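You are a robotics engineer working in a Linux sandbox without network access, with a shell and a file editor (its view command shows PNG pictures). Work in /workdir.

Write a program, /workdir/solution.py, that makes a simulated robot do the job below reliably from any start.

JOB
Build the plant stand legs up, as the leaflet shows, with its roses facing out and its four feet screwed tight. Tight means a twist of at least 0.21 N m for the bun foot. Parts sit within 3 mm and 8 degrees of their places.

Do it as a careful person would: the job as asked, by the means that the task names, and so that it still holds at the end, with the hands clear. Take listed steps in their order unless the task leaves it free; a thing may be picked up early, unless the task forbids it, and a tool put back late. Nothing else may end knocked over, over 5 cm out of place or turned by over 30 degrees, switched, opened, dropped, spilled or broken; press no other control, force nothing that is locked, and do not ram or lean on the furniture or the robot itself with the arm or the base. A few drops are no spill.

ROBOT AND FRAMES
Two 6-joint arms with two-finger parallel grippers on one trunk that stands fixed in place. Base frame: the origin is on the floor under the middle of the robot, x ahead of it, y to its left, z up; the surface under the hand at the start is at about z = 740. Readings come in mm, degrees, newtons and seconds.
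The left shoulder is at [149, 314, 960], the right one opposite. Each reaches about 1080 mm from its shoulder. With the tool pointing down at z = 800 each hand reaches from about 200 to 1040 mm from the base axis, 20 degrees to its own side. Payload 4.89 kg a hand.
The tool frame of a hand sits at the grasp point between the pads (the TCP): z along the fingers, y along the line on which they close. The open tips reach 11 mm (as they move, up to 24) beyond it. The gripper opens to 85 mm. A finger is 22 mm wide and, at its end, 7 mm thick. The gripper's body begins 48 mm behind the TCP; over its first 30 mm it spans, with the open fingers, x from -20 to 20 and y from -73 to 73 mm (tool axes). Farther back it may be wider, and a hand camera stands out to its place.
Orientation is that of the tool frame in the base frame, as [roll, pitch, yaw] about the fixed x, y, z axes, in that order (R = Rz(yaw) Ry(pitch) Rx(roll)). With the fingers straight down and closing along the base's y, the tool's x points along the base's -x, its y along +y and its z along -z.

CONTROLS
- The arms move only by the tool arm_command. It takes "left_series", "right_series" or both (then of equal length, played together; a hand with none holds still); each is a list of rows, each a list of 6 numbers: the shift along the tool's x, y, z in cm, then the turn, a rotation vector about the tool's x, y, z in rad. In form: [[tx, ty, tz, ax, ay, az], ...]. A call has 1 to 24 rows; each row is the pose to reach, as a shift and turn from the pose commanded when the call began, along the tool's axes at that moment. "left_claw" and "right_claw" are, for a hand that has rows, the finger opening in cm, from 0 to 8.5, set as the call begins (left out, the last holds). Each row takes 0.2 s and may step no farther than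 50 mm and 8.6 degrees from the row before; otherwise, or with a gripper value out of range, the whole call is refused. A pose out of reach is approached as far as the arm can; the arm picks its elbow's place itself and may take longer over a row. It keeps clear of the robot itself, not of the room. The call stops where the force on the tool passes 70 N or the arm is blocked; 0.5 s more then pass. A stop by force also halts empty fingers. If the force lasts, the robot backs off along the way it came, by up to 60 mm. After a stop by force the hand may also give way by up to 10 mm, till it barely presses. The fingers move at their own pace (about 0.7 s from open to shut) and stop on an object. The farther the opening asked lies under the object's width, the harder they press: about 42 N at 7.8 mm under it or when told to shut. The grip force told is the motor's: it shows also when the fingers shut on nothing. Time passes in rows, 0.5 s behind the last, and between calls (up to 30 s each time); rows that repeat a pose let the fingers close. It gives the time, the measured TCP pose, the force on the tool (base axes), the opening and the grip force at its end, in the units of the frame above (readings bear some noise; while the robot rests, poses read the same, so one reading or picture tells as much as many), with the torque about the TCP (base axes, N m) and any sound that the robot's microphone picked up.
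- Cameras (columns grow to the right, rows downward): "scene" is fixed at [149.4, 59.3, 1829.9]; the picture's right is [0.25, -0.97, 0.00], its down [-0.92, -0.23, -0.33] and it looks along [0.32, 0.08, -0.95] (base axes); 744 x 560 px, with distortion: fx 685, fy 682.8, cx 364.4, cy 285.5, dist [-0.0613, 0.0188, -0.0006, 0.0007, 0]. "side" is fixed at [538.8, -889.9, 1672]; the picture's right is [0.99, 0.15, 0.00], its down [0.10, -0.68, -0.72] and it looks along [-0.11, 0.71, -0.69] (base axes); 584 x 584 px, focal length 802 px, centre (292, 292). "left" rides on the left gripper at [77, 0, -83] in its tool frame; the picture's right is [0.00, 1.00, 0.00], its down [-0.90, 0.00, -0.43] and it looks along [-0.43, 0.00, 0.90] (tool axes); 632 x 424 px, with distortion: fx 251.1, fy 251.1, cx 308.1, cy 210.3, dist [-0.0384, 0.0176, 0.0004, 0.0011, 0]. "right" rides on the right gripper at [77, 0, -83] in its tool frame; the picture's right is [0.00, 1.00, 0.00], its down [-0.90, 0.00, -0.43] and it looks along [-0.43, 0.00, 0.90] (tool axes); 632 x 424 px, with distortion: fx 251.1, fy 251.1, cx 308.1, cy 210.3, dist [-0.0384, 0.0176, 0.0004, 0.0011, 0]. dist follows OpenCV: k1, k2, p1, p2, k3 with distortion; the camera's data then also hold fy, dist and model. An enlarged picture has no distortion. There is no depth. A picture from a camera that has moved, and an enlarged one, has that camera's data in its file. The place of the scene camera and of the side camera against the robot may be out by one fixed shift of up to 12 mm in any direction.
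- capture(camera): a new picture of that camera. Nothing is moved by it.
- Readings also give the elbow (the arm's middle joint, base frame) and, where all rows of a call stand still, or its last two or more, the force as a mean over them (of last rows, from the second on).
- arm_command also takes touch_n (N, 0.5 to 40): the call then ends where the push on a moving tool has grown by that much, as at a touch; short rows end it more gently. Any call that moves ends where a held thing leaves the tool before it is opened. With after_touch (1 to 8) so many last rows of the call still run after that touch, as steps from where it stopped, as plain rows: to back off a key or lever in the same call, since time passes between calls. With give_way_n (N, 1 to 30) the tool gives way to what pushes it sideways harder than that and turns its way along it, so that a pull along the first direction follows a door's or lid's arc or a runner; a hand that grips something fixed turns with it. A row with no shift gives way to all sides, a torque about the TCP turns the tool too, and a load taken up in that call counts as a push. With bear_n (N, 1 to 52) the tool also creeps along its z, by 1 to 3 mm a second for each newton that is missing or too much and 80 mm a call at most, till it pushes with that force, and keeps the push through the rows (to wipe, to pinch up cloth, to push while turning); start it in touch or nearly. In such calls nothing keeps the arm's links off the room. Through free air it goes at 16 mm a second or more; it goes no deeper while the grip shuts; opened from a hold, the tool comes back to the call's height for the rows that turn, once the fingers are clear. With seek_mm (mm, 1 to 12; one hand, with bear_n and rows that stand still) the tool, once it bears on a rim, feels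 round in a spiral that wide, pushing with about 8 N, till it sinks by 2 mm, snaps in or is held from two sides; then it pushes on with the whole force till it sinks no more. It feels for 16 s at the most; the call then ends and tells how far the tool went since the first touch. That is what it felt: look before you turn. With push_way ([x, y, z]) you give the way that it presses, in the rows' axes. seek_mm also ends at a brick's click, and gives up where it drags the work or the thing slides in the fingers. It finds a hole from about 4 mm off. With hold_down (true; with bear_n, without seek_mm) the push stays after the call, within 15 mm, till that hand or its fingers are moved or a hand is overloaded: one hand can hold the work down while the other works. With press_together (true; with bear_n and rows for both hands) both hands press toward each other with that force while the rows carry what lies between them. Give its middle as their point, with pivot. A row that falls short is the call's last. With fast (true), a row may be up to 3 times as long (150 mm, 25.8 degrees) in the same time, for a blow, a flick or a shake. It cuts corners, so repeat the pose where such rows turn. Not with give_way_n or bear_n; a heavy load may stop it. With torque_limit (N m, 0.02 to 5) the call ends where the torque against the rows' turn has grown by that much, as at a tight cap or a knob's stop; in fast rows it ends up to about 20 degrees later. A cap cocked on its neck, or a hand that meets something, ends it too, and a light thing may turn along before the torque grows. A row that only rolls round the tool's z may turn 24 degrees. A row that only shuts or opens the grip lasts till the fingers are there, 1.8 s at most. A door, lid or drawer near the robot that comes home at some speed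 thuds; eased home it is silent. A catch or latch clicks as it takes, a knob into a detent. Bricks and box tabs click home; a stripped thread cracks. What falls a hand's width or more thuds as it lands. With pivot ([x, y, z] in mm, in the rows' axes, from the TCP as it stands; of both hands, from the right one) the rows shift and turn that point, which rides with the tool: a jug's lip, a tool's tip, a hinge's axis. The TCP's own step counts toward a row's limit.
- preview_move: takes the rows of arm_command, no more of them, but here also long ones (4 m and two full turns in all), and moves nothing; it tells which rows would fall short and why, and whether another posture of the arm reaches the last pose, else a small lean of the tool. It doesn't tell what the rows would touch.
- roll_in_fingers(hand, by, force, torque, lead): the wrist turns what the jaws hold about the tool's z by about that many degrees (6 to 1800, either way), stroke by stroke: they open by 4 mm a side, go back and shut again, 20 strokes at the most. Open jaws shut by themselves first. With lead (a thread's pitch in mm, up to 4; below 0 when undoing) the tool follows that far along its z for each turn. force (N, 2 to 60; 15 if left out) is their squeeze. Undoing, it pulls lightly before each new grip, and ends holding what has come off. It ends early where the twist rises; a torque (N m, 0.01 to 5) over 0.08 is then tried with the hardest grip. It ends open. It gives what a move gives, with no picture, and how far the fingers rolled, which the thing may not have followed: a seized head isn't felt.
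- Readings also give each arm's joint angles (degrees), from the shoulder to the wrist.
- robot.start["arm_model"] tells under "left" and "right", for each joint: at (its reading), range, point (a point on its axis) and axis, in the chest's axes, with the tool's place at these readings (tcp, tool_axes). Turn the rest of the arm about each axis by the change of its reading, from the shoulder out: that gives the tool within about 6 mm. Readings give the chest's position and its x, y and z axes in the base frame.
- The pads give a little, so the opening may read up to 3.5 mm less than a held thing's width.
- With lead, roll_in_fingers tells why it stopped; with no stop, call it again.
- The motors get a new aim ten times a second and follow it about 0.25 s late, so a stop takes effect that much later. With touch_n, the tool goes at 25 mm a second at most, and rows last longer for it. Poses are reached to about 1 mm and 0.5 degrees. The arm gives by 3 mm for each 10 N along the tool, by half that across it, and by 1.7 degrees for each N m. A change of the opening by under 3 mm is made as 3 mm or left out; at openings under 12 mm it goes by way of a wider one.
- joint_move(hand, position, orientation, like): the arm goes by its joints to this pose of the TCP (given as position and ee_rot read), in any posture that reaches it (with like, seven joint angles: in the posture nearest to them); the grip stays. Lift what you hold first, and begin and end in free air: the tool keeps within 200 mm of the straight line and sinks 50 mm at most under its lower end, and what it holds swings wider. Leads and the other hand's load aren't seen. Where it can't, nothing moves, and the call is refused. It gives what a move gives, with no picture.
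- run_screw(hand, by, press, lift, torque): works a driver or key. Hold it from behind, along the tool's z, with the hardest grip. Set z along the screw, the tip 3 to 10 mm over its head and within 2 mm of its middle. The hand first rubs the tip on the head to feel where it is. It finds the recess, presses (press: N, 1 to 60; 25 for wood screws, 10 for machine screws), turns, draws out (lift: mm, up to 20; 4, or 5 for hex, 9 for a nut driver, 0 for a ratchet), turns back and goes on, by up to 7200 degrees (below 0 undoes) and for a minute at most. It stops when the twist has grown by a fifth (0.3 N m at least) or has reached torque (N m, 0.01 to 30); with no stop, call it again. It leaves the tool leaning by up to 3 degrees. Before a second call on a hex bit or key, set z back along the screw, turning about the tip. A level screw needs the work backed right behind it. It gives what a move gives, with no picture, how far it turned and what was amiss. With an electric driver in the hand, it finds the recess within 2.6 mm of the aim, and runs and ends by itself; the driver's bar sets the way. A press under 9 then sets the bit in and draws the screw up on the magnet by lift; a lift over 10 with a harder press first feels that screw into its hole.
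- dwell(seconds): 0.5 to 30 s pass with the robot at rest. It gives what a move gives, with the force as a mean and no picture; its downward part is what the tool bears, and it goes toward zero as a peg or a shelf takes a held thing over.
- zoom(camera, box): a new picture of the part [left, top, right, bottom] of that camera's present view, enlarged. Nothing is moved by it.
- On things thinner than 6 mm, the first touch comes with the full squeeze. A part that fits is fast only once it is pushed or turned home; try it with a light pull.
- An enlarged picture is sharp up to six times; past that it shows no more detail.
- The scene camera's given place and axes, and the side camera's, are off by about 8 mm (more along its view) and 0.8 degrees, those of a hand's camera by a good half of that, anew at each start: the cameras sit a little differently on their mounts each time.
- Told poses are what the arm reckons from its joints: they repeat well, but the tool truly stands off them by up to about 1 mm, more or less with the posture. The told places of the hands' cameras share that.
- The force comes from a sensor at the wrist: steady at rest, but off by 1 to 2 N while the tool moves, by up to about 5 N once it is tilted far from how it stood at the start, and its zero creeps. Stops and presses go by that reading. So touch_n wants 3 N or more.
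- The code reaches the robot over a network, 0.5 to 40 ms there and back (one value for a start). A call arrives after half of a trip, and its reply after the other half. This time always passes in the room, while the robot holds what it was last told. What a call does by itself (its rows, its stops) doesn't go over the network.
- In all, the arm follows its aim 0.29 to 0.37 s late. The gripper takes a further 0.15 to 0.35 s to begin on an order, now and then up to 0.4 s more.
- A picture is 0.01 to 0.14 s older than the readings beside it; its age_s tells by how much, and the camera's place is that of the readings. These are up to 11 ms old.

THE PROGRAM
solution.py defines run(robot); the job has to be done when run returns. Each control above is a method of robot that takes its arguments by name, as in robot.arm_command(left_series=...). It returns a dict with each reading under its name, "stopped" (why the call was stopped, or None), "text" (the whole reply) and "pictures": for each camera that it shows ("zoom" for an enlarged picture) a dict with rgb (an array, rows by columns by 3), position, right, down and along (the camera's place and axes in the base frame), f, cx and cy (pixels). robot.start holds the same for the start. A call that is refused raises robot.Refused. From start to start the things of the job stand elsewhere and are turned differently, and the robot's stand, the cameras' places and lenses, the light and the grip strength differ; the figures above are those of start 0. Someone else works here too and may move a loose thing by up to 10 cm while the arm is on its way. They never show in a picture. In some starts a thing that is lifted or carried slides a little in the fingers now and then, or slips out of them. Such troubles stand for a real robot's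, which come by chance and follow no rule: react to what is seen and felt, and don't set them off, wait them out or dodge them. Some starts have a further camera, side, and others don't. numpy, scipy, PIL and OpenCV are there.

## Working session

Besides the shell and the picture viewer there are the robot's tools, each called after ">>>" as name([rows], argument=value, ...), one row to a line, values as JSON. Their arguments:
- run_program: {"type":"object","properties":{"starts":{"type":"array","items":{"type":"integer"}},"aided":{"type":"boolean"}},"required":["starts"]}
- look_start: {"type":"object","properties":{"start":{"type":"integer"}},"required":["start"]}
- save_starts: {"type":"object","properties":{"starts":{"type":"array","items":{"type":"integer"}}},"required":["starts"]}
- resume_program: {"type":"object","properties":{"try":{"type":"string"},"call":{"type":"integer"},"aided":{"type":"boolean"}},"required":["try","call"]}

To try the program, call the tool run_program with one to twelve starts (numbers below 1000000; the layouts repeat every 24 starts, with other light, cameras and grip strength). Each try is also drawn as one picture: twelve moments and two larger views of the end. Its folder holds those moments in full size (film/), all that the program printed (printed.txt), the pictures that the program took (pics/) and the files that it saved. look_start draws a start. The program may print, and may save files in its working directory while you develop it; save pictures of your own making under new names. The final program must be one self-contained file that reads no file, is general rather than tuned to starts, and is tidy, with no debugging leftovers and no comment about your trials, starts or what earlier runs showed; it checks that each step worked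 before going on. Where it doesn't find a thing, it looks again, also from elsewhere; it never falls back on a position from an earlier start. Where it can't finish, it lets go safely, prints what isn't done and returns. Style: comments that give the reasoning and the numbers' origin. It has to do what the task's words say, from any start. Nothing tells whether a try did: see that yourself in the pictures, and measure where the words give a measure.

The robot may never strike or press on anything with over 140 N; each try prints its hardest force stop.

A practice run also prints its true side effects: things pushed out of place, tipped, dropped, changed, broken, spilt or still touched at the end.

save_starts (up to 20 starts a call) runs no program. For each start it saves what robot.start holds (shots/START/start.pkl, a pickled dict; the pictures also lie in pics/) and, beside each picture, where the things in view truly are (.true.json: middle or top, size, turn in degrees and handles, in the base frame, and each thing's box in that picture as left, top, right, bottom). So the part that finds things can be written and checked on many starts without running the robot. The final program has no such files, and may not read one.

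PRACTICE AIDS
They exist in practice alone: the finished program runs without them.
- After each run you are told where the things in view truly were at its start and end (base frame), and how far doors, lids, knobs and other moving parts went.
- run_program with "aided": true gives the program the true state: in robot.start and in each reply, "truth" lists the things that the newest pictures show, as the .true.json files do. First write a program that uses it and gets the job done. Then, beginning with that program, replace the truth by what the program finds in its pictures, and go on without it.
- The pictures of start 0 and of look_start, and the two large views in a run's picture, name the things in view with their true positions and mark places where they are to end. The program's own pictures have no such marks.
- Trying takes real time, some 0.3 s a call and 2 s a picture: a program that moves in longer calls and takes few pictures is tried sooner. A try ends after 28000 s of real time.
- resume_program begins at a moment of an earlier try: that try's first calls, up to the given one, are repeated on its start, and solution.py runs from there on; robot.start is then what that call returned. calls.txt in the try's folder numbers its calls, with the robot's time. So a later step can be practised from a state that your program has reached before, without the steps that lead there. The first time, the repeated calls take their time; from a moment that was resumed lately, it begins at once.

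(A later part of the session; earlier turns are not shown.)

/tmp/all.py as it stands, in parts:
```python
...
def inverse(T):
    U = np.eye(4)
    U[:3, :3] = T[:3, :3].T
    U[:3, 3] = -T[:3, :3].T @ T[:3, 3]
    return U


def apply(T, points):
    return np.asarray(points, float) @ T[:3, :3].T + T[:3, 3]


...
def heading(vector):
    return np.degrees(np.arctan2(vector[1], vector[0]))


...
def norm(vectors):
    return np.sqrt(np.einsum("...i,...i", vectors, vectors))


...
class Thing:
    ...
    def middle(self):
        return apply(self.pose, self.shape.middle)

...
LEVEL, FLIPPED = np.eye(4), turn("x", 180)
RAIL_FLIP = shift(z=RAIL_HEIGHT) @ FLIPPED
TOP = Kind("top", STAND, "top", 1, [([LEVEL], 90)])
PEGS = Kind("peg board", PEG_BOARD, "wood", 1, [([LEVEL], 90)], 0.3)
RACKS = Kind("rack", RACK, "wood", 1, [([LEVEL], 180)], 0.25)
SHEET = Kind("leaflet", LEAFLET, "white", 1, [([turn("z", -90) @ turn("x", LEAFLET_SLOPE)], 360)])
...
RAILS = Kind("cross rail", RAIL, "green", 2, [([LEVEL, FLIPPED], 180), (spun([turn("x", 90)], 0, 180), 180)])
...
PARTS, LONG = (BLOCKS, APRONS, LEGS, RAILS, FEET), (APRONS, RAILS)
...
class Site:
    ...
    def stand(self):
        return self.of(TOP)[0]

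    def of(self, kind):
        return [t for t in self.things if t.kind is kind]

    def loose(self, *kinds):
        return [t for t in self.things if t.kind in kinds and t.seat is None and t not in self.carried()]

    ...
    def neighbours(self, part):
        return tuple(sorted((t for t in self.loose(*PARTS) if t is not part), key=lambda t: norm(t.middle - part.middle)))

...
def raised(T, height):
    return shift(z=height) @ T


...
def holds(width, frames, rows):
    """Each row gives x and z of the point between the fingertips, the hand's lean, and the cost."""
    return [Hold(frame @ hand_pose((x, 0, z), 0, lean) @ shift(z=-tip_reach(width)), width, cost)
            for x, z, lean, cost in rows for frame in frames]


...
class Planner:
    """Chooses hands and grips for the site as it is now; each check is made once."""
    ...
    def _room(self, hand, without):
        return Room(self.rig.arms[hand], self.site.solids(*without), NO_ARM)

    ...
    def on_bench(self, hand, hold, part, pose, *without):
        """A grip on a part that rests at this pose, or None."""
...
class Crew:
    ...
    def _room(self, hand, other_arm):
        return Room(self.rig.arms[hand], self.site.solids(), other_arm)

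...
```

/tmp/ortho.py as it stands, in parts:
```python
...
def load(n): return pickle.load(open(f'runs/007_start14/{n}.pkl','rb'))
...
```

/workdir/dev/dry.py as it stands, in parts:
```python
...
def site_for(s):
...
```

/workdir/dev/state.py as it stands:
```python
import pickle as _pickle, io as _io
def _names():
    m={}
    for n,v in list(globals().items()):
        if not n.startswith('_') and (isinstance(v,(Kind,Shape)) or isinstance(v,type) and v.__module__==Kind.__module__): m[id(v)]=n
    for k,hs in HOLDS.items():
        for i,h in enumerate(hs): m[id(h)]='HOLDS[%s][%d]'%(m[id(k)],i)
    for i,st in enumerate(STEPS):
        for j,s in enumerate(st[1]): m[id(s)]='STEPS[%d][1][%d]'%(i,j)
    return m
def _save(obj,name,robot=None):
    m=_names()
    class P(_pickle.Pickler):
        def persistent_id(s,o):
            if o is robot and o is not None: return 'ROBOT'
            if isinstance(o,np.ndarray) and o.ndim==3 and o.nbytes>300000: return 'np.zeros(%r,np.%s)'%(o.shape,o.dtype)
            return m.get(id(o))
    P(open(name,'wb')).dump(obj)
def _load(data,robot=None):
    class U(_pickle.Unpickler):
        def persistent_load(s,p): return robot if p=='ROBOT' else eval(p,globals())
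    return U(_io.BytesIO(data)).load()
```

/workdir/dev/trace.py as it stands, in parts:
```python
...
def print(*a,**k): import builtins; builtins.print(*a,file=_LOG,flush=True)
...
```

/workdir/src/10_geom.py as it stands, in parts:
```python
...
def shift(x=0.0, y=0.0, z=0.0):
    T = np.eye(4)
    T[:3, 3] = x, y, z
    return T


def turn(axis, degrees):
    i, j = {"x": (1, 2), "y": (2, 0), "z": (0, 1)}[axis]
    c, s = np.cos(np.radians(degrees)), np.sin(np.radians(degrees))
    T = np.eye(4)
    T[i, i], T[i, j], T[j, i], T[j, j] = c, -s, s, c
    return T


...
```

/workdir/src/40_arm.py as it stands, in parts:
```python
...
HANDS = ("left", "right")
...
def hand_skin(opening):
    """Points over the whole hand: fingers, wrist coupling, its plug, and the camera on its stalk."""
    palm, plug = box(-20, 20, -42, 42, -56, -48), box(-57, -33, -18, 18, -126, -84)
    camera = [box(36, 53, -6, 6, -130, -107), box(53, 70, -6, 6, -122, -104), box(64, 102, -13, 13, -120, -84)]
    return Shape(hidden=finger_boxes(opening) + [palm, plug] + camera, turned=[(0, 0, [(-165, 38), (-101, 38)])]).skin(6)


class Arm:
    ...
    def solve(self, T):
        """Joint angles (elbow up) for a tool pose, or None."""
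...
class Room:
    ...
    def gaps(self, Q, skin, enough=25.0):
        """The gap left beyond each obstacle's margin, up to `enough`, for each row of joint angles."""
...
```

```bash
cd /workdir; cat > /tmp/ak.py <<'EOF'
import sys; sys.path.insert(0,'/workdir/dev')
from lib import *
K={k.name:k for k in (TOP,PEGS,RACKS,SHEET)+PARTS}
for f in sorted(glob.glob('/workdir/runs/*/ask*.pkl')):
    d=pickle.load(open(f,'rb')); things=[Thing(K[n],T) for n,T in d['things']]
    miss=[t for t in d['truth'] or () for w in d['wanted'] if w.split()[-1] in t['name'] and not any(x.kind.name==w and norm(x.middle-t['centre'])<12 for x in things)]
    print(f.split('runs/')[1],d['views'],d['centre'].round(),d['wanted'],[(t['name'],np.round(t['centre']).tolist(),t['tilt'],round(norm((t['centre']-d['centre'])[:2]))) for t in miss])
EOF
python3 /tmp/ak.py
```

```text
030_start24/ask0332.pkl [323, 326, 328, 330, 332] [ 686. -110.  742.] [] []
030_start24/ask0555.pkl [545, 549, 551, 553, 555] [ 686. -110.  742.] ['apron'] [('rose apron', [655.0, -116.0, 800.0], 90, 32)]
030_start24/ask0564.pkl [545, 558, 560, 562, 564] [709. -26. 742.] ['apron'] [('rose apron', [655.0, -116.0, 800.0], 90, 105)]
030_start24/ask0573.pkl [545, 567, 569, 571, 573] [ 694. -354.  742.] ['apron'] [('rose apron', [655.0, -116.0, 800.0], 90, 241)]
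030_start24/ask0581.pkl [545, 577, 579, 581] [ 285. -391.  741.] [] []
030_start32/ask0455.pkl [446, 449, 451, 453, 455] [ 969. -354.  741.] ['apron'] [('rose apron', [558.0, -185.0, 755.0], 114, 444)]
030_start32/ask0464.pkl [446, 458, 460, 462, 464] [ 678. -381.  741.] ['apron'] [('rose apron', [558.0, -185.0, 755.0], 114, 230)]
030_start32/ask0486.pkl [480, 484, 486] [ 563. -173.  741.] [] []
030_start32/ask0505.pkl [499, 503, 505] [ 562. -173.  741.] [] []
030_start32/ask0524.pkl [518, 522, 524] [ 559. -170.  741.] [] []
030_start32/ask0567.pkl [559, 561, 563, 565, 567] [ 557. -194.  741.] [] []
030_start32/ask0593.pkl [584, 587, 589, 591, 593] [ 969. -354.  741.] ['apron'] [('rose apron', [558.0, -185.0, 755.0], 114, 444)]
030_start32/ask0602.pkl [584, 596, 598, 600, 602] [ 678. -381.  741.] ['apron'] [('rose apron', [558.0, -185.0, 755.0], 114, 230)]
030_start32/ask0624.pkl [618, 622, 624] [ 563. -173.  741.] [] []
030_start42/ask0450.pkl [442, 444, 446, 448, 450] [707. 186. 740.] ['leg'] [('turned leg', [487.0, 102.0, 15.0], 93, 236)]
030_start42/ask0459.pkl [442, 453, 455, 457, 459] [502. 198. 740.] ['leg'] [('turned leg', [487.0, 102.0, 15.0], 93, 97)]
030_start42/ask0472.pkl [442, 466, 468, 470, 472] [ 615. -364.  740.] ['leg'] [('turned leg', [487.0, 102.0, 15.0], 93, 483)]
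030_start42/ask0481.pkl [442, 475, 477, 479, 481] [ 943. -295.  740.] ['leg'] [('turned leg', [487.0, 102.0, 15.0], 93, 605)]
030_start42/ask0489.pkl [442, 483, 485, 487, 489] [954.  -9. 740.] ['leg'] [('turned leg', [487.0, 102.0, 15.0], 93, 480)]
030_start42/ask0498.pkl [442, 492, 494, 496, 498] [ 880. -392.  740.] ['leg'] [('turned leg', [487.0, 102.0, 15.0], 93, 631)]
```

```bash
cd /workdir; for r in runs/023_* runs/030_*; do echo "== $r"; grep -E "TROUBLE" $r/log.txt | cut -c1-90 | head -12; done | head -120
```

```text
== runs/023_start24
 182 c105 TROUBLE the corner block sticks above its seat
 284 c187 TROUBLE the right hand stopped: stopped in row 6 (right hand): the held thing le
 324 c215 TROUBLE the left arm finds no way to a resting pose
 379 c249 TROUBLE the corner block has slid in the fingers
 443 c303 TROUBLE the stand is no longer where it was
 602 c451 TROUBLE the apron has slid in the fingers
 719 c562 TROUBLE the left arm finds no way to a resting pose
 753 c585 TROUBLE the left arm finds no way to a resting pose
 842 c658 TROUBLE the left arm finds no way to a resting pose
 866 c677 TROUBLE the left arm finds no way to a resting pose
 914 c709 TROUBLE the left arm finds no way to a resting pose
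 940 c723 TROUBLE the right arm stopped on its way: fell short
== runs/023_start26
 182 c130 TROUBLE the stand is no longer where it was
1199 c656 TROUBLE the right hand stopped: fell short
1222 c673 TROUBLE the right hand stopped: fell short
1244 c690 TROUBLE the right hand stopped: fell short
1265 c707 TROUBLE the right hand stopped: fell short
1287 c724 TROUBLE the right hand stopped: fell short
1310 c741 TROUBLE the right hand stopped: fell short
1334 c758 TROUBLE the right hand stopped: fell short
1357 c775 TROUBLE the right hand stopped: fell short
1379 c792 TROUBLE the right hand stopped: fell short
1402 c809 TROUBLE the right hand stopped: fell short
1425 c826 TROUBLE the right hand stopped: fell short
== runs/023_start30
 575 c465 TROUBLE the left arm stopped on its way: stopped in row 6 (left hand): the held 
 621 c502 TROUBLE the left hand stopped: stopped in row 8 (left hand): the held thing left
== runs/023_start31
 667 c508 TROUBLE the cross rail is no longer where it was
1610 c700 TROUBLE the right hand stopped: fell short
== runs/023_start32
   8 c3 TROUBLE the stand's top is not to be seen
== runs/023_start35
   5 c3 TROUBLE the stand's top is not to be seen
== runs/023_start37
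 138 c56 TROUBLE the right hand stopped: fell short
 141 c58 TROUBLE the right arm stopped on its way: fell short
 191 c93 TROUBLE the fingers shut to 0 mm on the corner block
1070 c683 TROUBLE the stand is no longer where it was
== runs/023_start39
 191 c88 TROUBLE the corner block has slid in the fingers
 213 c109 TROUBLE the left arm stopped on its way: stopped in row 12 (left hand): the held
 397 c226 TROUBLE the corner block has slipped out of the fingers
 408 c230 TROUBLE the left arm stopped on its way: stopped in row 18 (left hand): the held
 471 c281 TROUBLE a corner block is not to be found
 535 c333 TROUBLE a corner block is not to be found
 602 c385 TROUBLE a corner block is not to be found
 670 c437 TROUBLE a corner block is not to be found
 737 c489 TROUBLE a corner block is not to be found
 802 c541 TROUBLE a corner block is not to be found
 865 c593 TROUBLE a corner block is not to be found
 931 c645 TROUBLE a corner block is not to be found
== runs/023_start41
 185 c107 TROUBLE the stand is no longer where it was
== runs/023_start42
  96 c45 TROUBLE the corner block has slid in the fingers
 184 c120 TROUBLE the corner block has slipped out of the fingers
 273 c154 TROUBLE the left arm stopped on its way: stopped in row 21 (left hand): the held
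 371 c214 TROUBLE the stand is no longer where it was
 415 c247 TROUBLE the stand is no longer where it was
 453 c280 TROUBLE the stand is no longer where it was
 495 c314 TROUBLE the stand is no longer where it was
 534 c347 TROUBLE the stand is no longer where it was
 573 c380 TROUBLE the stand is no longer where it was
 619 c413 TROUBLE the stand is no longer where it was
 657 c441 TROUBLE the left hand stopped: stopped in row 8 (left hand): the held thing left
 690 c468 TROUBLE the stand is no longer where it was
== runs/023_start43
== runs/023_start45
1655 c715 TROUBLE the bun foot is no longer where it was
== runs/030_start24
 387 c235 TROUBLE the apron sticks above its seat
 419 c258 TROUBLE the apron has slid in the fingers
 424 c260 TROUBLE the left arm stopped on its way: fell short
 428 c261 TROUBLE the left arm stopped on its way: fell short
 456 c276 TROUBLE the left arm stopped on its way: fell short
 477 c289 TROUBLE the left arm stopped on its way: fell short
 482 c290 TROUBLE the left arm stopped on its way: fell short
 509 c312 TROUBLE the apron has not stayed where it was put
 772 c533 TROUBLE the apron is no longer where it was
 921 c581 TROUBLE no hand can get at a apron
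1015 c595 TROUBLE no hand can get at a apron
1110 c607 TROUBLE no hand can get at a apron
== runs/030_start26
== runs/030_start30
== runs/030_start32
 107 c47 TROUBLE the corner block has slid in the fingers
 263 c138 TROUBLE the corner block has not stayed where it was put
 459 c288 TROUBLE the apron has slid in the fingers
 477 c300 TROUBLE the apron has not stayed where it was put
 561 c375 TROUBLE the apron has not stayed where it was put
 581 c392 TROUBLE the apron is no longer where it was
 605 c414 TROUBLE the fingers shut to 4 mm on the apron
 679 c432 TROUBLE the apron is no longer where it was
 801 c467 TROUBLE no hand can get at a apron
 911 c486 TROUBLE no hand can get at a apron
1017 c505 TROUBLE no hand can get at a apron
1130 c524 TROUBLE no hand can get at a apron
== runs/030_start35
 223 c119 TROUBLE the corner block has slipped out of the fingers
 679 c520 TROUBLE the cross rail has slipped out of the fingers
 707 c541 TROUBLE the cross rail has slid in the fingers
== runs/030_start39
 199 c82 TROUBLE the corner block is no longer where it was
 682 c470 TROUBLE the leg has slid in the fingers
 695 c479 TROUBLE the leg has not stayed where it was put
== runs/030_start42
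 237 c129 TROUBLE the corner block has not stayed where it was put
 590 c435 TROUBLE the leg has slipped out of the fingers
 735 c503 TROUBLE no hand can get at a leg
 785 c510 TROUBLE no hand can get at a leg
 827 c516 TROUBLE no hand can get at a leg
 877 c522 TROUBLE no hand can get at a leg
 925 c528 TROUBLE no hand can get at a leg
 967 c534 TROUBLE no hand can get at a leg
1019 c540 TROUBLE no hand can get at a leg
1064 c546 TROUBLE no hand can get at a leg
1124 c552 TROUBLE no hand can get at a leg
```

```bash
cd /workdir; python3 - <<'EOF'
from PIL import Image
import glob
ims=[Image.open(glob.glob(f'shots/{s}/pics/*scene.png')[0]).convert('RGB') for s in (9,10,13,23)]
w=max(i.width for i in ims); h=max(i.height for i in ims)
M=Image.new('RGB',(2*w,2*h))
for k,i in enumerate(ims): M.paste(i,((k%2)*w,(k//2)*h))
M.save('pics/m.png'); print(M.size)
EOF
cat dev/dry.py; sed -n 75,228p src/40_arm.py; cat src/60_bench.py
```

```text
(1488, 1120)
"""dry.py [layouts]  plans the whole job offline"""
import sys; sys.path.insert(0,'/workdir/dev'); sys.path.insert(0,'/tmp')
from lib import *
def site_for(s):
    f=f'/workdir/sites/{s}.pkl'
    if not os.path.exists(f):
        runs=[d for p in ('022','021','016') for d in glob.glob(f'/workdir/runs/{p}_start{s}')]
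        if runs: b=state(runs[0].split('/')[-1]+'/'); rig,site=b.rig,b.site
        else:
            rig,v,m=load_mosaic(s); b=find_bench(v); st=find_top(m,b)
            tr=[t for t in truth(s) if t['name']=='stand top'][0]
            y=heading(st.pose[:3,0]); y+=wrap(tr['yaw']-y,90)
            T=shift(*tr['centre'][:2],740)@turn('z',y); rig.mounts['scene']=inverse(m.told)@T@inverse(st.pose)@m.pose; st.pose=T
            b=find_bench(v); b=fit([v],BENCH,b,lying_freedom(3,.3),4,frame=b@shift(300,-400))[0]
            site=Site(b,rig.loads); site.things=[st]; site.doubt=0
            top=site.take_in(m,False); site.clutter=find_clutter(top); site.seen=top.seen
        os.makedirs('/workdir/sites',exist_ok=True)
        pickle.dump(dict(bench=site.bench,seen=site.seen,mounts=rig.mounts,clutter=[(c[0].boxes,c[1],c[2]) for c in site.clutter],things=[(t.kind.name,t.pose,None,t.support) for t in site.things],reading={k:v for k,v in rig.reading.items() if k not in('pictures',)}),open(f,'wb'))
    d=pickle.load(open(f,'rb')); rig=rig_for(s,d['reading']); rig.mounts.update(d['mounts'])
    site=Site(d["bench"],rig.loads); site.doubt=0; site.seen=d['seen']; site.clutter=[(Shape(hidden=b),T,m) for b,T,m in d['clutter']]
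    K={k.name:k for k in (TOP,PEGS,RACKS,SHEET)+PARTS}
    site.things=[Thing(K[n],T,sup) for n,T,_,sup in d['things']]
    return rig,site
def tilt(T): return round(np.degrees(np.arccos(np.clip(-T[2,2],-1,1)))*np.sign(T[2,0]+1e-9))
def dry(rig,site,verbose=False):
    busy='left'; out=[]; t0=time.time(); fails=[]
    for kind,seats,n in STEPS:
        seats=[x for x in seats if not any(t.kind is kind and abs(t.seat[:3,0]@x[:3,0])>.9 and kind is RAILS for t in site.built_in())]
        tries=0
        while n and tries<12:
            tries+=1; t=time.time()
            if not site.loose(kind): out.append('NONE '+kind.name); break
            plan=Planner(rig,site).next_move(site.loose(kind),seats,busy)
            if not plan:
                p=site.loose(kind)[0]; out.append('FAIL %s %s'%(kind.name,apply(inverse(site.bench),p.middle).round()[:2])); fails.append((p,p.pose,[(t,t.pose) for t in site.things]))
                part,seat=p,seats[0]; part.pose=site.stand.pose@seat
            else:
                part,pick,put,seat=plan; busy=pick.hand
                if verbose or seat is None and (pick.hold not in HOLDS[part.kind] or part.kind is not FEET) or pick.cost+pick.hold.cost>9 or time.time()-t>3: out.append("%s%s%s%d(%.0f,%.0f%s)%s"%("T"*(pick.hold not in HOLDS[part.kind])+"*"*(seat is None),part.kind.name.split()[-1][0].upper(),busy[0],tilt(pick.tool),pick.cost,put.cost,'e%d'%put.early if put.early else '', ' %.0fs'%(time.time()-t) if time.time()-t>3 else ''))
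                part.pose=put.pose
            if seat is not None:
                part.seat=part.place=seat; seats=[x for x in seats if x is not seat]; n-=1
        if n and tries>=12: out.append('LOOP '+kind.name)
    return ' '.join(out)+' T=%.0f'%(time.time()-t0),fails
def one(s):
    rig,site=site_for(s); m={k.name:n for k,n in site.missing().items() if n}
    return f'{s} {m or ""} {dry(rig,site)[0]}'
if __name__=='__main__':
    import multiprocessing as mp
    with mp.Pool(2) as p:
        for l in p.imap(one,[int(a) for a in sys.argv[1:]] or range(24)): print(l,flush=True)
        q = np.degrees([-swing, lift, bend, lift + bend - pitch, np.arccos(np.clip(-z @ side, -1, 1)), roll])
        return q if np.all((q >= self.limits[:, 0]) & (q <= self.limits[:, 1])) else None

    def play(self, Q):
        """How far the joints are from their limits, at the least."""
        return np.minimum(Q - self.limits[:, 0], self.limits[:, 1] - Q).min()

    def place(self, Q):
        """Tool poses for rows of joint angles, and balls (x, y, z, radius) that cover the links."""
        swing, lift, bend, dip, fold, roll = np.radians(np.atleast_2d(Q)).T[:, :, None]
        up = np.array([0, 0, 1.0])
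        ahead = np.cos(swing) * [1, 0, 0] - np.sin(swing) * [0, 1, 0]
        side = np.cross(up, ahead)
        elbow = self.base + self.upper * (np.sin(lift) * ahead + np.cos(lift) * up)
        end = elbow + self.fore * (np.sin(lift + bend) * ahead + np.cos(lift + bend) * up)
        pitch = lift + bend - dip
        link = np.cos(pitch) * ahead - np.sin(pitch) * up
        z = -np.sin(fold) * (np.sin(pitch) * ahead + np.cos(pitch) * up) - np.cos(fold) * side
        x = -np.cos(roll) * link + np.sin(roll) * np.cross(z, link)
        knee = end + self.offsets[5] * side
        centre = knee + self.wrist * link
        tcp = centre + self.tool * z
        outer, inner = self.offsets[1] * side, self.offsets[3] * side
        base = self.base + 0 * side
        # Tubes and joint housings from the shoulder out, the radii 3 mm up for the dips between balls; then the hand.
        # Touched against a wall, the forearm proves as thick as its elbow all along, and 12 mm longer than it looks.
        links = [(base - 130 * up, base + 15 * up, 66, 3), (base, base + 1.15 * outer, 66, 3),
                 (base + outer, elbow + outer, 62, 12), (elbow + 1.15 * outer, elbow + inner, 66, 4),
                 (elbow + inner, end + inner + 12 * unit(end - elbow), 61, 15), (end + inner + 25 * side, knee, 43, 7),
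                 (knee - 25 * link, centre, 43, 6), (centre - 25 * z, centre + 80 * z, 42, 6),
                 (tcp - 130 * z, tcp - 20 * z, 62, 3), (tcp - 100 * z + 83 * x, tcp - 115 * z + 55 * x, 25, 2)]
        balls = []
        for a, b, radius, n in links:
            middles = (a[:, None] + np.linspace(0, 1, n)[:, None] * (b - a)[:, None]) * self.mirror
            balls.append(np.concatenate([middles, np.full(middles.shape[:2] + (1,), radius)], 2))
        T = np.tile(np.eye(4), (len(x), 1, 1))
        T[:, :3, 0], T[:, :3, 2], T[:, :3, 3] = x * self.mirror, z * self.mirror, tcp * self.mirror
        T[:, :3, 1] = np.cross(T[:, :3, 2], T[:, :3, 0])
        return T, np.concatenate(balls, 1)


# Slices of the balls that Arm.place gives.
INNER_LINKS, MOVING_LINKS, HAND_BALLS = slice(0, 34), slice(6, 56), slice(56, 61)


def ball_gap(a, b):
    """Least gap between two sets of balls, for each row of the first."""
    return (norm(a[:, :, None, :3] - b[..., None, :, :3]) - a[:, :, None, 3] - b[..., None, :, 3]).min((1, 2))


class Room:
    """What one arm has to keep clear of: solids (shape, pose, margin) and the other arm's balls."""

    def __init__(self, arm, solids, other_arm):
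        self.arm, self.other_arm = arm, other_arm
        self.solids = [(shape, inverse(T), margin) for shape, T, margin in solids]

    def gaps(self, Q, skin, enough=25.0):
        """The gap left beyond each obstacle's margin, up to `enough`, for each row of joint angles."""
        T, balls = self.arm.place(Q)
        links = balls[:, MOVING_LINKS]
        gaps = np.full((len(self.solids) + 2, len(T)), enough)
        gaps[-1] = ball_gap(balls[:, 6:], self.other_arm) - 30
        gaps[-2] = ball_gap(balls[:, HAND_BALLS], balls[:, INNER_LINKS])
        middle = np.array([15.0, 0.0, -70.0])
        spread = norm(skin - middle).max()
        middles = T[:, :3, :3] @ middle + T[:, :3, 3]
        for gap, (shape, U, margin) in zip(gaps, self.solids):
            for points, radii, rows in self._near(shape, U, margin + enough, T, skin, middles, spread, links):
                np.minimum.at(gap, rows, shape.distance(points) - radii - margin)
        return np.minimum(gaps.T, enough)

    @staticmethod
    def _near(shape, U, reach, T, skin, middles, spread, links):
        """The points of hand and links that come near a solid, in its frame, with radii and rows."""
        def outside(points):
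            return largest(np.abs(points - shape.middle) - (shape.bounds[1] - shape.middle))

        points = apply(U, links[..., :3])
        near = outside(points) < links[..., 3] + reach
        if near.any():
            yield points[near], links[..., 3][near], np.nonzero(near)[0]
        rows = np.flatnonzero(outside(apply(U, middles)) < spread + reach)
        if len(rows):
            local = U @ T[rows]
            points = skin @ local[:, :3, :3].transpose(0, 2, 1) + local[:, None, :3, 3]
            near = outside(points) < reach
            if near.any():
                yield points[near], 0.0, rows[np.nonzero(near)[0]]

    def gap_along(self, poses, skin, enough=8.0):
        """Least gap at these tool poses; far below zero where the arm cannot take one of them."""
        Q = [self.arm.solve(T) for T in poses]
        if any(q is None for q in Q):
            return -1000.0
        return self.gaps(np.array(Q), skin, enough).min()

    def is_free(self, a, b, skin, margin):
        """Whether the straight way between two sets of joint angles keeps the margin."""
        n = int(np.abs(b - a) @ [12, 12, 9, 5, 4, 2] / 12) + 2
        Q = np.linspace(a, b, n)
        return all(np.all(self.gaps(Q[k::4], skin, 13.0) >= margin) for k in (2, 0, 1, 3) if k < n)

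    def route(self, start, goal, skin, thorough=True):
        """Joint angles to pass through from start to goal, or None."""
        ends = np.array([start, goal])
        # Keep 12 mm in hand; where an end of the way is nearer to an obstacle, come no nearer than that.
        margin = np.minimum(12.0, self.gaps(ends, skin).min(0) - 0.5)
        if self.is_free(start, goal, skin, margin):
            return [start, goal]
        # Next simplest is up, across and down; near full stretch the arm has to draw in as it rises.
        tools = self.arm.place(ends)[0]
        inward = unit((self.arm.shoulder - tools[:, :3, 3]) * [1, 1, 0])
        for rise, draw in itertools.product((0, 40, 80, 130, 190), (0, 70, 160)):
            top = tools[:, 2, 3].max() + rise
            raised = [self.arm.solve(shift(*draw * d + [0, 0, top - T[2, 3]]) @ T) for T, d in zip(tools, inward)]
            if all(q is not None for q in raised):
                way = [start, *raised, goal]
                if all(self.is_free(a, b, skin, margin) for a, b in zip(way, way[1:])):
                    return self._shorten(way, skin, margin)
        way = self._grow_trees(start, goal, skin, margin) if thorough else None
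        return way and self._shorten(way, skin, margin)

    def _shorten(self, way, skin, margin):
        short, at = [way[0]], 0
        while at < len(way) - 1:
            at = next(k for k in range(len(way) - 1, at, -1) if k == at + 1 or self.is_free(way[at], way[k], skin, margin))
            short.append(way[at])
        return short

    def _grow_trees(self, start, goal, skin, margin):
        """Random trees from both ends, over postures in which the fingers still point downward."""
        random = np.random.default_rng(0)
        trees = [[[start]], [[goal]]]
        low, high = np.minimum(start, goal), np.maximum(start, goal)
        slack = np.array([30, 35, 40, 50, 30, 60])
        low, high = np.maximum(low - slack, self.arm.limits[:, 0]), np.minimum(high + slack, self.arm.limits[:, 1])
        for k in range(600):
            aim = random.uniform(low, high)
            if abs(aim[1] + aim[2] - aim[3]) > 60:
                continue
            reached = []
            for tree, stride in ((trees[k % 2], 25), (trees[1 - k % 2], 400)):
                branch = min(tree, key=lambda b: norm(b[-1] - aim))
                aim = branch[-1] + (aim - branch[-1]) * min(1, stride / norm(aim - branch[-1]))
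                if not self.is_free(branch[-1], aim, skin, margin):
                    break
                tree.append(branch + [aim])
                reached.append(tree[-1])
            if len(reached) == 2:
                first, second = reached[::-1] if k % 2 else reached
                return first + second[-2::-1]
        return None



# ---------------------------------------------------------------- the bench
# Its frame lies at the top's front left corner, x toward the back wall; the top stretches along -y.

TABLE_HEIGHT, BENCH_DEPTH = 740.0, 600.0
KIT_WIDTH = 1000.0      # the stretch of the bench, from its left end, on which parts are looked for
BACK_ROW = 375.0        # leaflets stand behind this line
BENCH = Shape(boxes=[box(0, BENCH_DEPTH, -1600, 0, -30, 0)], step=12, bevel=1.0)
# The left wall stands 3 to 6 mm off the top.
WALLS = Shape(hidden=[box(BENCH_DEPTH, 900, -2500, 300, -800, 1500), box(-1500, 900, 2, 300, -800, 1500)])
# Until the things on the bench are known, all of it counts as filled to the rods' or a leaflet's height.
UNKNOWN = Shape(hidden=[box(0, BENCH_DEPTH, -1600, 0, 0, ROD_TIP), box(BACK_ROW, BENCH_DEPTH, -1600, 0, 0, 265)])
BEYOND = Shape(hidden=[box(0, BENCH_DEPTH, -1600, -KIT_WIDTH, 0, 120), box(BACK_ROW, BENCH_DEPTH, -1600, -KIT_WIDTH, 0, 265)])


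def grid(xs, ys, z=0.0):
    return np.stack(np.broadcast_arrays(xs[:, None], ys[None, :], z), -1)


def kit_area(bench, step=25.0, z=0.0):
    return apply(bench, grid(np.arange(0, BENCH_DEPTH + 1, step), np.arange(-KIT_WIDTH, 1, step), z).reshape(-1, 3))


def ramp(values, low, high):
    return np.clip((values - low) / (high - low), 0, 1)


def tones(rgb):
    """Shade, warmth and greenness as logarithms, in which a change of the light is a mere offset."""
    return np.log(rgb + 8) @ np.array([[1 / 3, 1, -0.5], [1 / 3, 0, 1], [1 / 3, -1, -0.5]], np.float32)


def behind(eye, points, balls):
    """Which points a set of balls hides from the eye; there may be several sets."""
    offset = (balls[..., :3] - eye).astype(np.float32)
    along = offset @ unit(points - eye).astype(np.float32).T
    return np.any(along ** 2 > np.sum(offset ** 2, -1, keepdims=True) - balls[..., 3:] ** 2, -2)


def find_bench(view):
    """Where the top's own colour ends along three sides, with brighter, warmer walls at the left and behind."""
    rows, columns = view.rgb.shape[:2]
    middle = tones(view.rgb[rows // 4:-rows // 4, columns // 4:-columns // 4]).reshape(-1, 3)
    middle = middle[middle[:, 0] < np.median(middle[:, 0])]
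    top = np.median(middle[middle[:, 1] < np.median(middle[:, 1])], 0)

    def search(frames, xs, ys, strictness):
        step = xs[1] - xs[0]
        depth, length, best = round(BENCH_DEPTH / step), int(900 / step), []
        for frame in frames:
            points = apply(frame, grid(xs, ys))
            tone, seen = tones(view.colours(points)) - top, view.clear(points)
            like_top = cv2.blur(np.float32(norm(tone * [1.2, 12, 12]) < 1), (3, 3)) * seen
            along_x, along_y = (np.roll(tone, -1, k) - np.roll(tone, 1, k) for k in (0, 1))
            end = np.clip(along_y @ [2.5, 4, 0] - 0.15, 0, 1) * np.roll(like_top, 2, 1)
            back = np.clip(along_x @ [2.5, 4, 0] - 0.15, 0, 1) * np.roll(like_top, 2, 0)
            front = np.clip(5 * np.abs(along_x[..., 0]) - 0.3, 0, 1) * np.roll(like_top, -2, 0)
            # The leaflet's edges are long bright steps too, but more of the top lies beyond them.
            beyond = strictness * cv2.blur(like_top, (5, 5))
            end, back = end - np.roll(beyond, -6, 1), back - np.roll(beyond, -6, 0)
            end, back, front = np.cumsum(end * seen, 0), np.cumsum(back * seen, 1), np.cumsum(front * seen, 1)
            back, front = (sums[:, length:] - sums[:, :-length] for sums in (back, front))
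            merit = (end[depth:] - end[:-depth])[:, length:] + back[depth:] + 0.7 * front[:-depth]
            i, j = np.unravel_index(merit.argmax(), merit.shape)
            best.append((merit[i, j], frame @ shift(xs[i], ys[j + length])))
        return max(best, key=lambda b: b[0])[1]

    rough = search([shift(z=TABLE_HEIGHT) @ turn("z", a) for a in range(-70, 71, 2)],
                   np.arange(-100, 1500, 10.0), np.arange(-900, 1300, 10.0), 1.5)
    return search([rough @ turn("z", a) for a in np.arange(-2, 2.1, 0.25)],
                  np.arange(-30, 630, 3.0), np.arange(-930, 30, 3.0), 0.0)


def rest_poses(arm, other, bench, eye):
    """Tool poses and joint angles for an idle arm, best first: out of the scene camera's and the other arm's way."""
    def reachable(which, points):
        poses = [hand_pose(p, heading(which.shoulder - p)) for p in points]
        return [(T, q) for T in poses for q in [which.solve(T)] if q is not None]

    base = shift(*arm.shoulder[:2])
    found = reachable(arm, [apply(base @ turn("z", bearing), [radius, 0, z]) for bearing, radius, z in
                            itertools.product(range(-120, 121, 15), (260, 330, 420, 520), (1000, 1070, 1150, 1280))])
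    balls = arm.place([q for _, q in found])[1]
    hidden = behind(eye, np.vstack([kit_area(bench, 50), kit_area(bench, 100, 100)]), balls).mean(1)
    work = kit_area(bench, 130, 150)
    work = reachable(other, work[apply(inverse(bench), work)[:, 0] < BACK_ROW + 30])
    crowding = np.zeros(len(found))
    for _, q in work:
        crowding += ramp(-ball_gap(balls[:, 6::2], other.place(q)[1][0, 6::2]), -110, -40) / len(work)
    toward = norm(np.array([T[:2, 3] for T, _ in found]) - apply(bench, [200, -450, 0])[:2])
    return [found[k] for k in np.argsort(3000 * hidden + 600 * crowding + 0.1 * toward)]
```

View /workdir/pics/m.png

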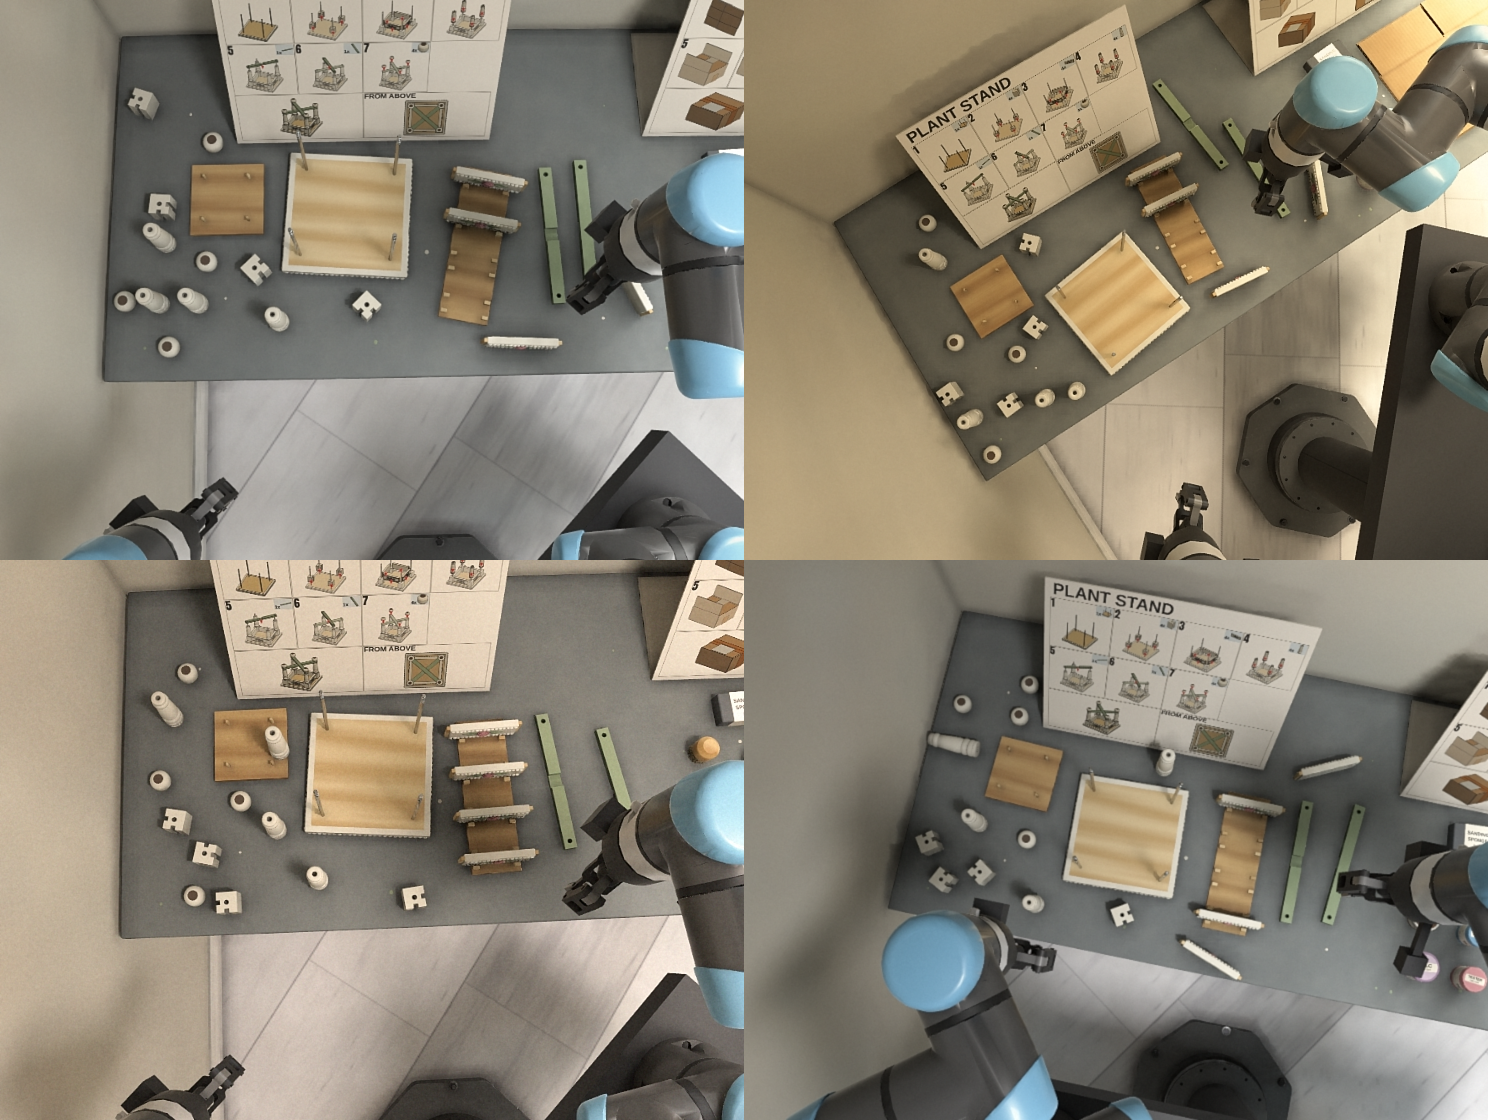

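```bash
cd /workdir; cat > /tmp/hl.py <<'EOF'
import sys; sys.path.insert(0,'/workdir/dev')
from dry import *
st=pickle.load(open('shots/9/start.pkl','rb'))
for k,v in st['arm_model']['left'].items(): print(k,np.round(v,2).tolist() if not isinstance(v,str) else v)
for s in range(24):
    rig,site=site_for(s); B=inverse(site.bench)
    far=[t for t in site.loose(*PARTS) if apply(B,t.middle)[0]>400 and apply(B,t.middle)[1]>-260]
    print(s,'yaw %.0f'%heading(site.bench[:3,0]),'L',apply(B,rig.arms['left'].shoulder).round()[:2],'R',apply(B,rig.arms['right'].shoulder).round()[:2],'stand',apply(B,site.stand.middle).round()[:2],'sheet',apply(B@site.of(SHEET)[0].pose,[-210,0,0]).round()[:2],[(t.kind.name[-5:],apply(B,t.middle).round()[:2].tolist(),round(norm((t.middle-rig.arms['left'].shoulder)[:2])),round(norm((t.middle-rig.arms['right'].shoulder)[:2]))) for t in far])
a=rig.arms['left']; print(a.upper,a.fore,a.wrist,a.tool,a.offsets,a.limits,a.base)
EOF
python3 /tmp/hl.py
```

```text
at [30.79, 24.22, 0.0, 74.93, 99.17, 89.99, 30.81]
range [[-170.0, 170.0], [-95.0, 112.0], [0.0, 0.0], [2.0, 164.0], [-66.0, 273.0], [-170.0, 170.0], [-175.0, 175.0]]
point [[60.0, 420.0, 0.0], [-10.6, 301.4, 0.0], [-10.6, 301.4, 0.0], [206.2, 324.7, 387.6], [538.7, 126.6, 325.3], [473.6, 17.5, 325.3], [559.6, -33.7, 225.3]]
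axis [[0.0, 0.0, -1.0], [0.51, 0.86, 0.0], [0.0, 0.0, 0.0], [0.51, 0.86, 0.0], [-0.51, -0.86, 0.0], [0.86, -0.51, 0.0], [-0.0, 0.0, 1.0]]Traceback (most recent call last):
  File "/tmp/hl.py", line 4, in <module>
    for k,v in st['arm_model']['left'].items(): print(k,np.round(v,2).tolist() if not isinstance(v,str) else v)
                                                        ~~~~~~~~^^^^^
    return _wrapfunc(a, 'round', decimals=decimals, out=out)
    return _wrapit(obj, method, *args, **kwds)
    result = getattr(arr, method)(*args, **kwds)
numpy._core._exceptions._UFuncOutputCastingError: Cannot cast ufunc 'multiply' output from dtype('float64') to dtype('bool') with casting rule 'same_kind'
```

```bash
cd /workdir; sed -i "s/print(k,np.round(v,2).tolist() if not isinstance(v,str) else v)/print(k,v) if k not in ('at','range','point','axis') else 0/" /tmp/hl.py; python3 /tmp/hl.py
```

```text
slides [False, False, False, False, False, False, False]
tcp [559.6, -33.8, 83.3]
tool_axes [[-1.0, -0.0003, -0.0003], [-0.0003, 1.0, -0.0004], [0.0003, -0.0004, -1.0]]
0 yaw -0 L [-137. -174.] R [ -135. -1014.] stand [ 222. -422.] sheet [ 396. -215.] [(' foot', [421.0, -154.0], 558, 1024)]
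1 yaw -45 L [-849. -316.] R [-250. -905.] stand [ 216. -425.] sheet [ 403. -219.] []
2 yaw -45 L [-852. -251.] R [-259. -845.] stand [ 221. -419.] sheet [ 395. -212.] [(' foot', [413.0, -171.0], 1268, 952)]
3 yaw -45 L [-902. -252.] R [-308. -846.] stand [ 230. -416.] sheet [ 383. -204.] [('leg', [402.0, -144.0], 1308, 998)]
4 yaw 0 L [-434. -231.] R [ -435. -1071.] stand [ 264. -418.] sheet [ 401. -229.] [('leg', [442.0, -191.0], 877, 1243), (' foot', [517.0, -73.0], 964, 1379)]
5 yaw -0 L [-387. -222.] R [ -385. -1062.] stand [ 254. -400.] sheet [ 376. -203.] [('leg', [433.0, -119.0], 827, 1248)]
6 yaw 0 L [-434. -327.] R [ -438. -1167.] stand [ 233. -392.] sheet [ 403. -218.] [('block', [475.0, -132.0], 930, 1381)]
7 yaw -45 L [-800. -304.] R [-206. -898.] stand [ 254. -393.] sheet [ 394. -213.] [('leg', [443.0, -67.0], 1266, 1054)]
8 yaw 0 L [-436. -178.] R [ -438. -1018.] stand [ 195. -420.] sheet [ 383. -206.] [('leg', [424.0, -106.0], 862, 1254)]
9 yaw -45 L [-851. -253.] R [-257. -847.] stand [ 266. -396.] sheet [ 396. -213.] [('block', [462.0, -57.0], 1328, 1069)]
10 yaw -45 L [-801. -356.] R [-204. -947.] stand [ 153. -395.] sheet [ 388. -227.] [('leg', [408.0, -143.0], 1228, 1011), (' foot', [486.0, -165.0], 1301, 1043)]
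11 yaw 0 L [-437. -223.] R [ -440. -1063.] stand [ 235. -418.] sheet [ 394. -215.] []
12 yaw -0 L [-434. -375.] R [ -433. -1215.] stand [ 240. -409.] sheet [ 396. -216.] [('leg', [411.0, -166.0], 870, 1346), (' foot', [510.0, -108.0], 981, 1455)]
13 yaw -45 L [-850. -253.] R [-256. -847.] stand [ 251. -411.] sheet [ 393. -196.] [(' foot', [437.0, -115.0], 1295, 1008)]
14 yaw -0 L [-435. -323.] R [ -434. -1163.] stand [ 268. -409.] sheet [ 395. -232.] [(' foot', [466.0, -159.0], 916, 1348), ('leg', [456.0, -46.0], 933, 1428)]
15 yaw -0 L [-436. -177.] R [ -434. -1017.] stand [ 241. -397.] sheet [ 389. -190.] [('block', [445.0, -146.0], 881, 1237)]
16 yaw -0 L [-437. -272.] R [ -436. -1112.] stand [ 188. -413.] sheet [ 385. -214.] [('leg', [469.0, -144.0], 915, 1325)]
17 yaw -0 L [-438. -174.] R [ -433. -1014.] stand [ 270. -410.] sheet [ 394. -209.] [('block', [427.0, -69.0], 871, 1277)]
18 yaw 0 L [-385. -175.] R [ -385. -1015.] stand [ 261. -407.] sheet [ 396. -215.] [(' foot', [410.0, -79.0], 801, 1228)]
19 yaw 0 L [-438. -177.] R [ -438. -1017.] stand [ 216. -402.] sheet [ 391. -292.] [('block', [402.0, -152.0], 840, 1205), ('block', [430.0, -209.0], 869, 1186)]
20 yaw 0 L [-384. -268.] R [ -387. -1108.] stand [ 227. -402.] sheet [ 397. -212.] []
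21 yaw 0 L [-189. -213.] R [ -191. -1053.] stand [ 223. -394.] sheet [ 392. -203.] []
22 yaw -0 L [-433. -327.] R [ -432. -1167.] stand [ 228. -406.] sheet [ 398. -217.] [('leg', [403.0, -147.0], 855, 1319), (' foot', [438.0, -77.0], 906, 1395)]
23 yaw -0 L [-337. -370.] R [ -337. -1210.] stand [ 220. -404.] sheet [ 393. -210.] [(' foot', [403.0, -53.0], 806, 1374), (' foot', [400.0, -164.0], 766, 1280), (' foot', [466.0, -169.0], 828, 1315)]
424.95804103735304 391.9727713647347 99.998 242.01051 [   0.   -138.01 -138.01   -7.03   -6.94 -134.03 -133.97] [[-164.  164.]
 [ -89.  106.]
 [  10.  158.]
 [ -60.  267.]
 [  20.  160.]
 [-169.  169.]] [ 60. 420. 960.]
```

```bash
cd /workdir; grep -n "def hand_pose" -A8 src/10_geom.py; grep -n "def straight" -A8 src/10_geom.py; cat > /tmp/rk.py <<'EOF'
import sys; sys.path.insert(0,'/workdir/dev')
from dry import *
RH=holds(20,[LEVEL,RAIL_FLIP],[(-85,9.8,-45,0),(-85,11.5,-60,0),(-85,7.5,-30,0)])
for s,at in ((9,(462,-57)),(10,(486,-165)),(13,(437,-115)),(23,(466,-169)),(4,(517,-73)),(12,(510,-108)),(7,(443,-67))):
    rig,site=site_for(s); B=inverse(site.bench); P=Planner(rig,site)
    part=min(site.loose(*PARTS),key=lambda t:norm(apply(B,t.middle)[:2]-at)); print('==',s,part.kind.name)
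    for hand in HANDS:
        if norm(rig.arms[hand].shoulder-part.middle)>1250: continue
        for hold in RH:
            picks=[P.on_bench(hand,hold,r,r.pose) for r in site.loose(RAILS)]
            room=P._room(hand,(part,*site.neighbours(part))); skin=np.vstack([hand_skin(20),apply(inverse(hold.tool),RAILS.skin)])
            res=[]
            if hold.tool[2,2]<0:
              for side in range(0,360,10):
                for slant in (0,10,20):
                    F=shift(*part.middle[:2],site.bench[2,3])@turn('z',side); pts=apply(inverse(F)@part.pose,part.shape.hull)
                    back=np.max(pts[:,2]*np.tan(np.radians(slant))-pts[:,0])+10
                    tool=F@shift(-back,0,7)@turn('y',90+slant)@shift(-114,0,-12)@hold.tool
                    way=[raised(tool,pts[:,2].max()+10),tool]+[shift(*d*F[:3,0])@tool for d in (40,80,120)]
                    g=room.gaps(np.array([room.arm.solve(T) for T in way]),skin,15.)[:,1:].min() if all(room.arm.solve(T) is not None for T in way) else -99
                    if g>2: res.append((round(side-heading(site.bench[:3,0]))%360,slant,round(g)))
            print(hand,round(np.degrees(np.arccos(abs(hold.tool[2,2])))),[p and round(p.cost,1) for p in picks],res[:30] if len(res)<14 else (len(res),res[0],res[-1],max(r[2] for r in res)))
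EOF
OMP_NUM_THREADS=1 python3 /tmp/rk.py
```

```text
78:def hand_pose(point, side, lean=0.0):
79-    """Fingers down at a point, the camera on the heading `side`, the hand leaning toward the camera."""
80-    return shift(*point) @ turn("z", side) @ turn("y", lean) @ turn("x", 180)
81-
50:def straight(start, goal, stride):
51-    """Poses that lead from one to another in steps of at most that length and 7.5 degrees."""
52-    distance, angle = apart(start, goal)
53-    n = int(max(distance / stride, angle / 7.5)) + 1
54-    return [blend(start, goal, (k + 1) / n) for k in range(n)]
55-
56-
57-def heading(vector):
58-    return np.degrees(np.arctan2(vector[1], vector[0]))
== 9 corner block
right 45 [None, None] [(195, 20, 3), (215, 10, 15), (225, 10, 15), (235, 10, 12), (245, 10, 11), (255, 10, 11)]
right 45 [None, None] []
right 60 [None, None] [(205, 20, 15), (215, 20, 15), (225, 20, 10), (235, 20, 6), (245, 20, 5), (255, 20, 4)]
right 60 [None, None] []
right 30 [None, np.float64(6.0)] []
right 30 [np.float64(7.1), None] []
== 10 bun foot
right 45 [None, None] [(195, 10, 15), (205, 10, 10)]
right 45 [None, None] []
right 60 [None, None] [(185, 20, 15), (195, 20, 15), (205, 10, 10), (205, 20, 10)]
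right 60 [None, None] []
right 30 [None, None] [(205, 0, 10)]
right 30 [None, np.float64(7.0)] []
== 13 bun foot
right 45 [None, np.float64(2.1)] [(175, 10, 15), (175, 20, 15), (185, 10, 15), (185, 20, 14), (195, 0, 7), (195, 10, 8)]
right 45 [None, None] []
right 60 [None, None] [(175, 20, 15), (185, 10, 15), (185, 20, 15), (195, 10, 8), (195, 20, 9)]
right 60 [None, None] []
right 30 [None, np.float64(3.8)] [(185, 0, 15), (195, 0, 7)]
right 30 [np.float64(1.0), None] []
== 23 bun foot
left 45 [None, None] [(170, 0, 7), (180, 0, 11), (180, 10, 13), (180, 20, 15), (190, 0, 11), (190, 10, 14), (190, 20, 15), (200, 0, 3), (200, 10, 3)]
left 45 [np.float64(3.3), None] []
left 60 [None, None] [(170, 0, 11), (170, 10, 9), (170, 20, 4), (180, 0, 11), (180, 10, 13), (180, 20, 15), (190, 0, 11), (190, 10, 14), (190, 20, 15), (200, 0, 3), (200, 10, 3), (200, 20, 3)]
left 60 [None, None] []
left 30 [None, np.float64(1.0)] [(180, 0, 11), (180, 10, 13), (180, 20, 15), (190, 0, 11), (190, 10, 14), (190, 20, 15), (200, 0, 3)]
left 30 [np.float64(2.3), None] []
== 4 bun foot
left 45 [None, np.float64(2.8)] [(210, 10, 8), (210, 20, 15), (220, 0, 3), (220, 10, 15), (230, 0, 15), (230, 10, 15), (240, 0, 15), (240, 10, 15), (240, 20, 5), (250, 0, 13), (250, 10, 5)]
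left 45 [np.float64(4.0), None] []
left 60 [None, None] [(210, 20, 15), (220, 10, 13), (220, 20, 15), (230, 10, 15), (230, 20, 15), (240, 10, 15), (240, 20, 15), (250, 10, 11)]
left 60 [np.float64(6.3), None] []
left 30 [None, np.float64(1.7)] [(210, 10, 15), (210, 20, 15), (220, 0, 15), (230, 0, 15), (240, 0, 15), (250, 0, 5)]
left 30 [np.float64(3.5), None] []
== 12 bun foot
left 45 [None, np.float64(3.6)] [(200, 0, 11), (200, 10, 15), (200, 20, 15), (210, 0, 15), (210, 10, 15), (210, 20, 5), (220, 0, 15), (220, 10, 15), (230, 0, 15), (230, 10, 15), (240, 0, 10), (240, 10, 5)]
left 45 [None, None] []
left 60 [None, np.float64(5.4)] [(190, 20, 3), (200, 10, 15), (200, 20, 15), (210, 0, 13), (210, 10, 15), (210, 20, 15), (220, 0, 15), (220, 10, 15), (220, 20, 15), (230, 10, 15), (230, 20, 10), (240, 10, 6)]
left 60 [None, None] []
left 30 [None, np.float64(2.6)] [(200, 0, 15), (200, 10, 15), (200, 20, 15), (210, 0, 15), (220, 0, 15), (230, 0, 15)]
left 30 [None, None] []
== 7 leg
right 45 [None, np.float64(3.9)] [(215, 10, 15), (225, 10, 15), (235, 10, 15), (245, 10, 15), (255, 10, 15)]
right 45 [np.float64(1.4), None] []
right 60 [None, np.float64(3.4)] [(205, 20, 15), (215, 20, 15), (225, 20, 15), (235, 20, 8), (245, 20, 4), (255, 20, 2)]
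right 60 [None, None] []
right 30 [None, np.float64(0.9)] [(225, 0, 12), (235, 0, 12), (245, 0, 15)]
right 30 [np.float64(1.0), None] []
```

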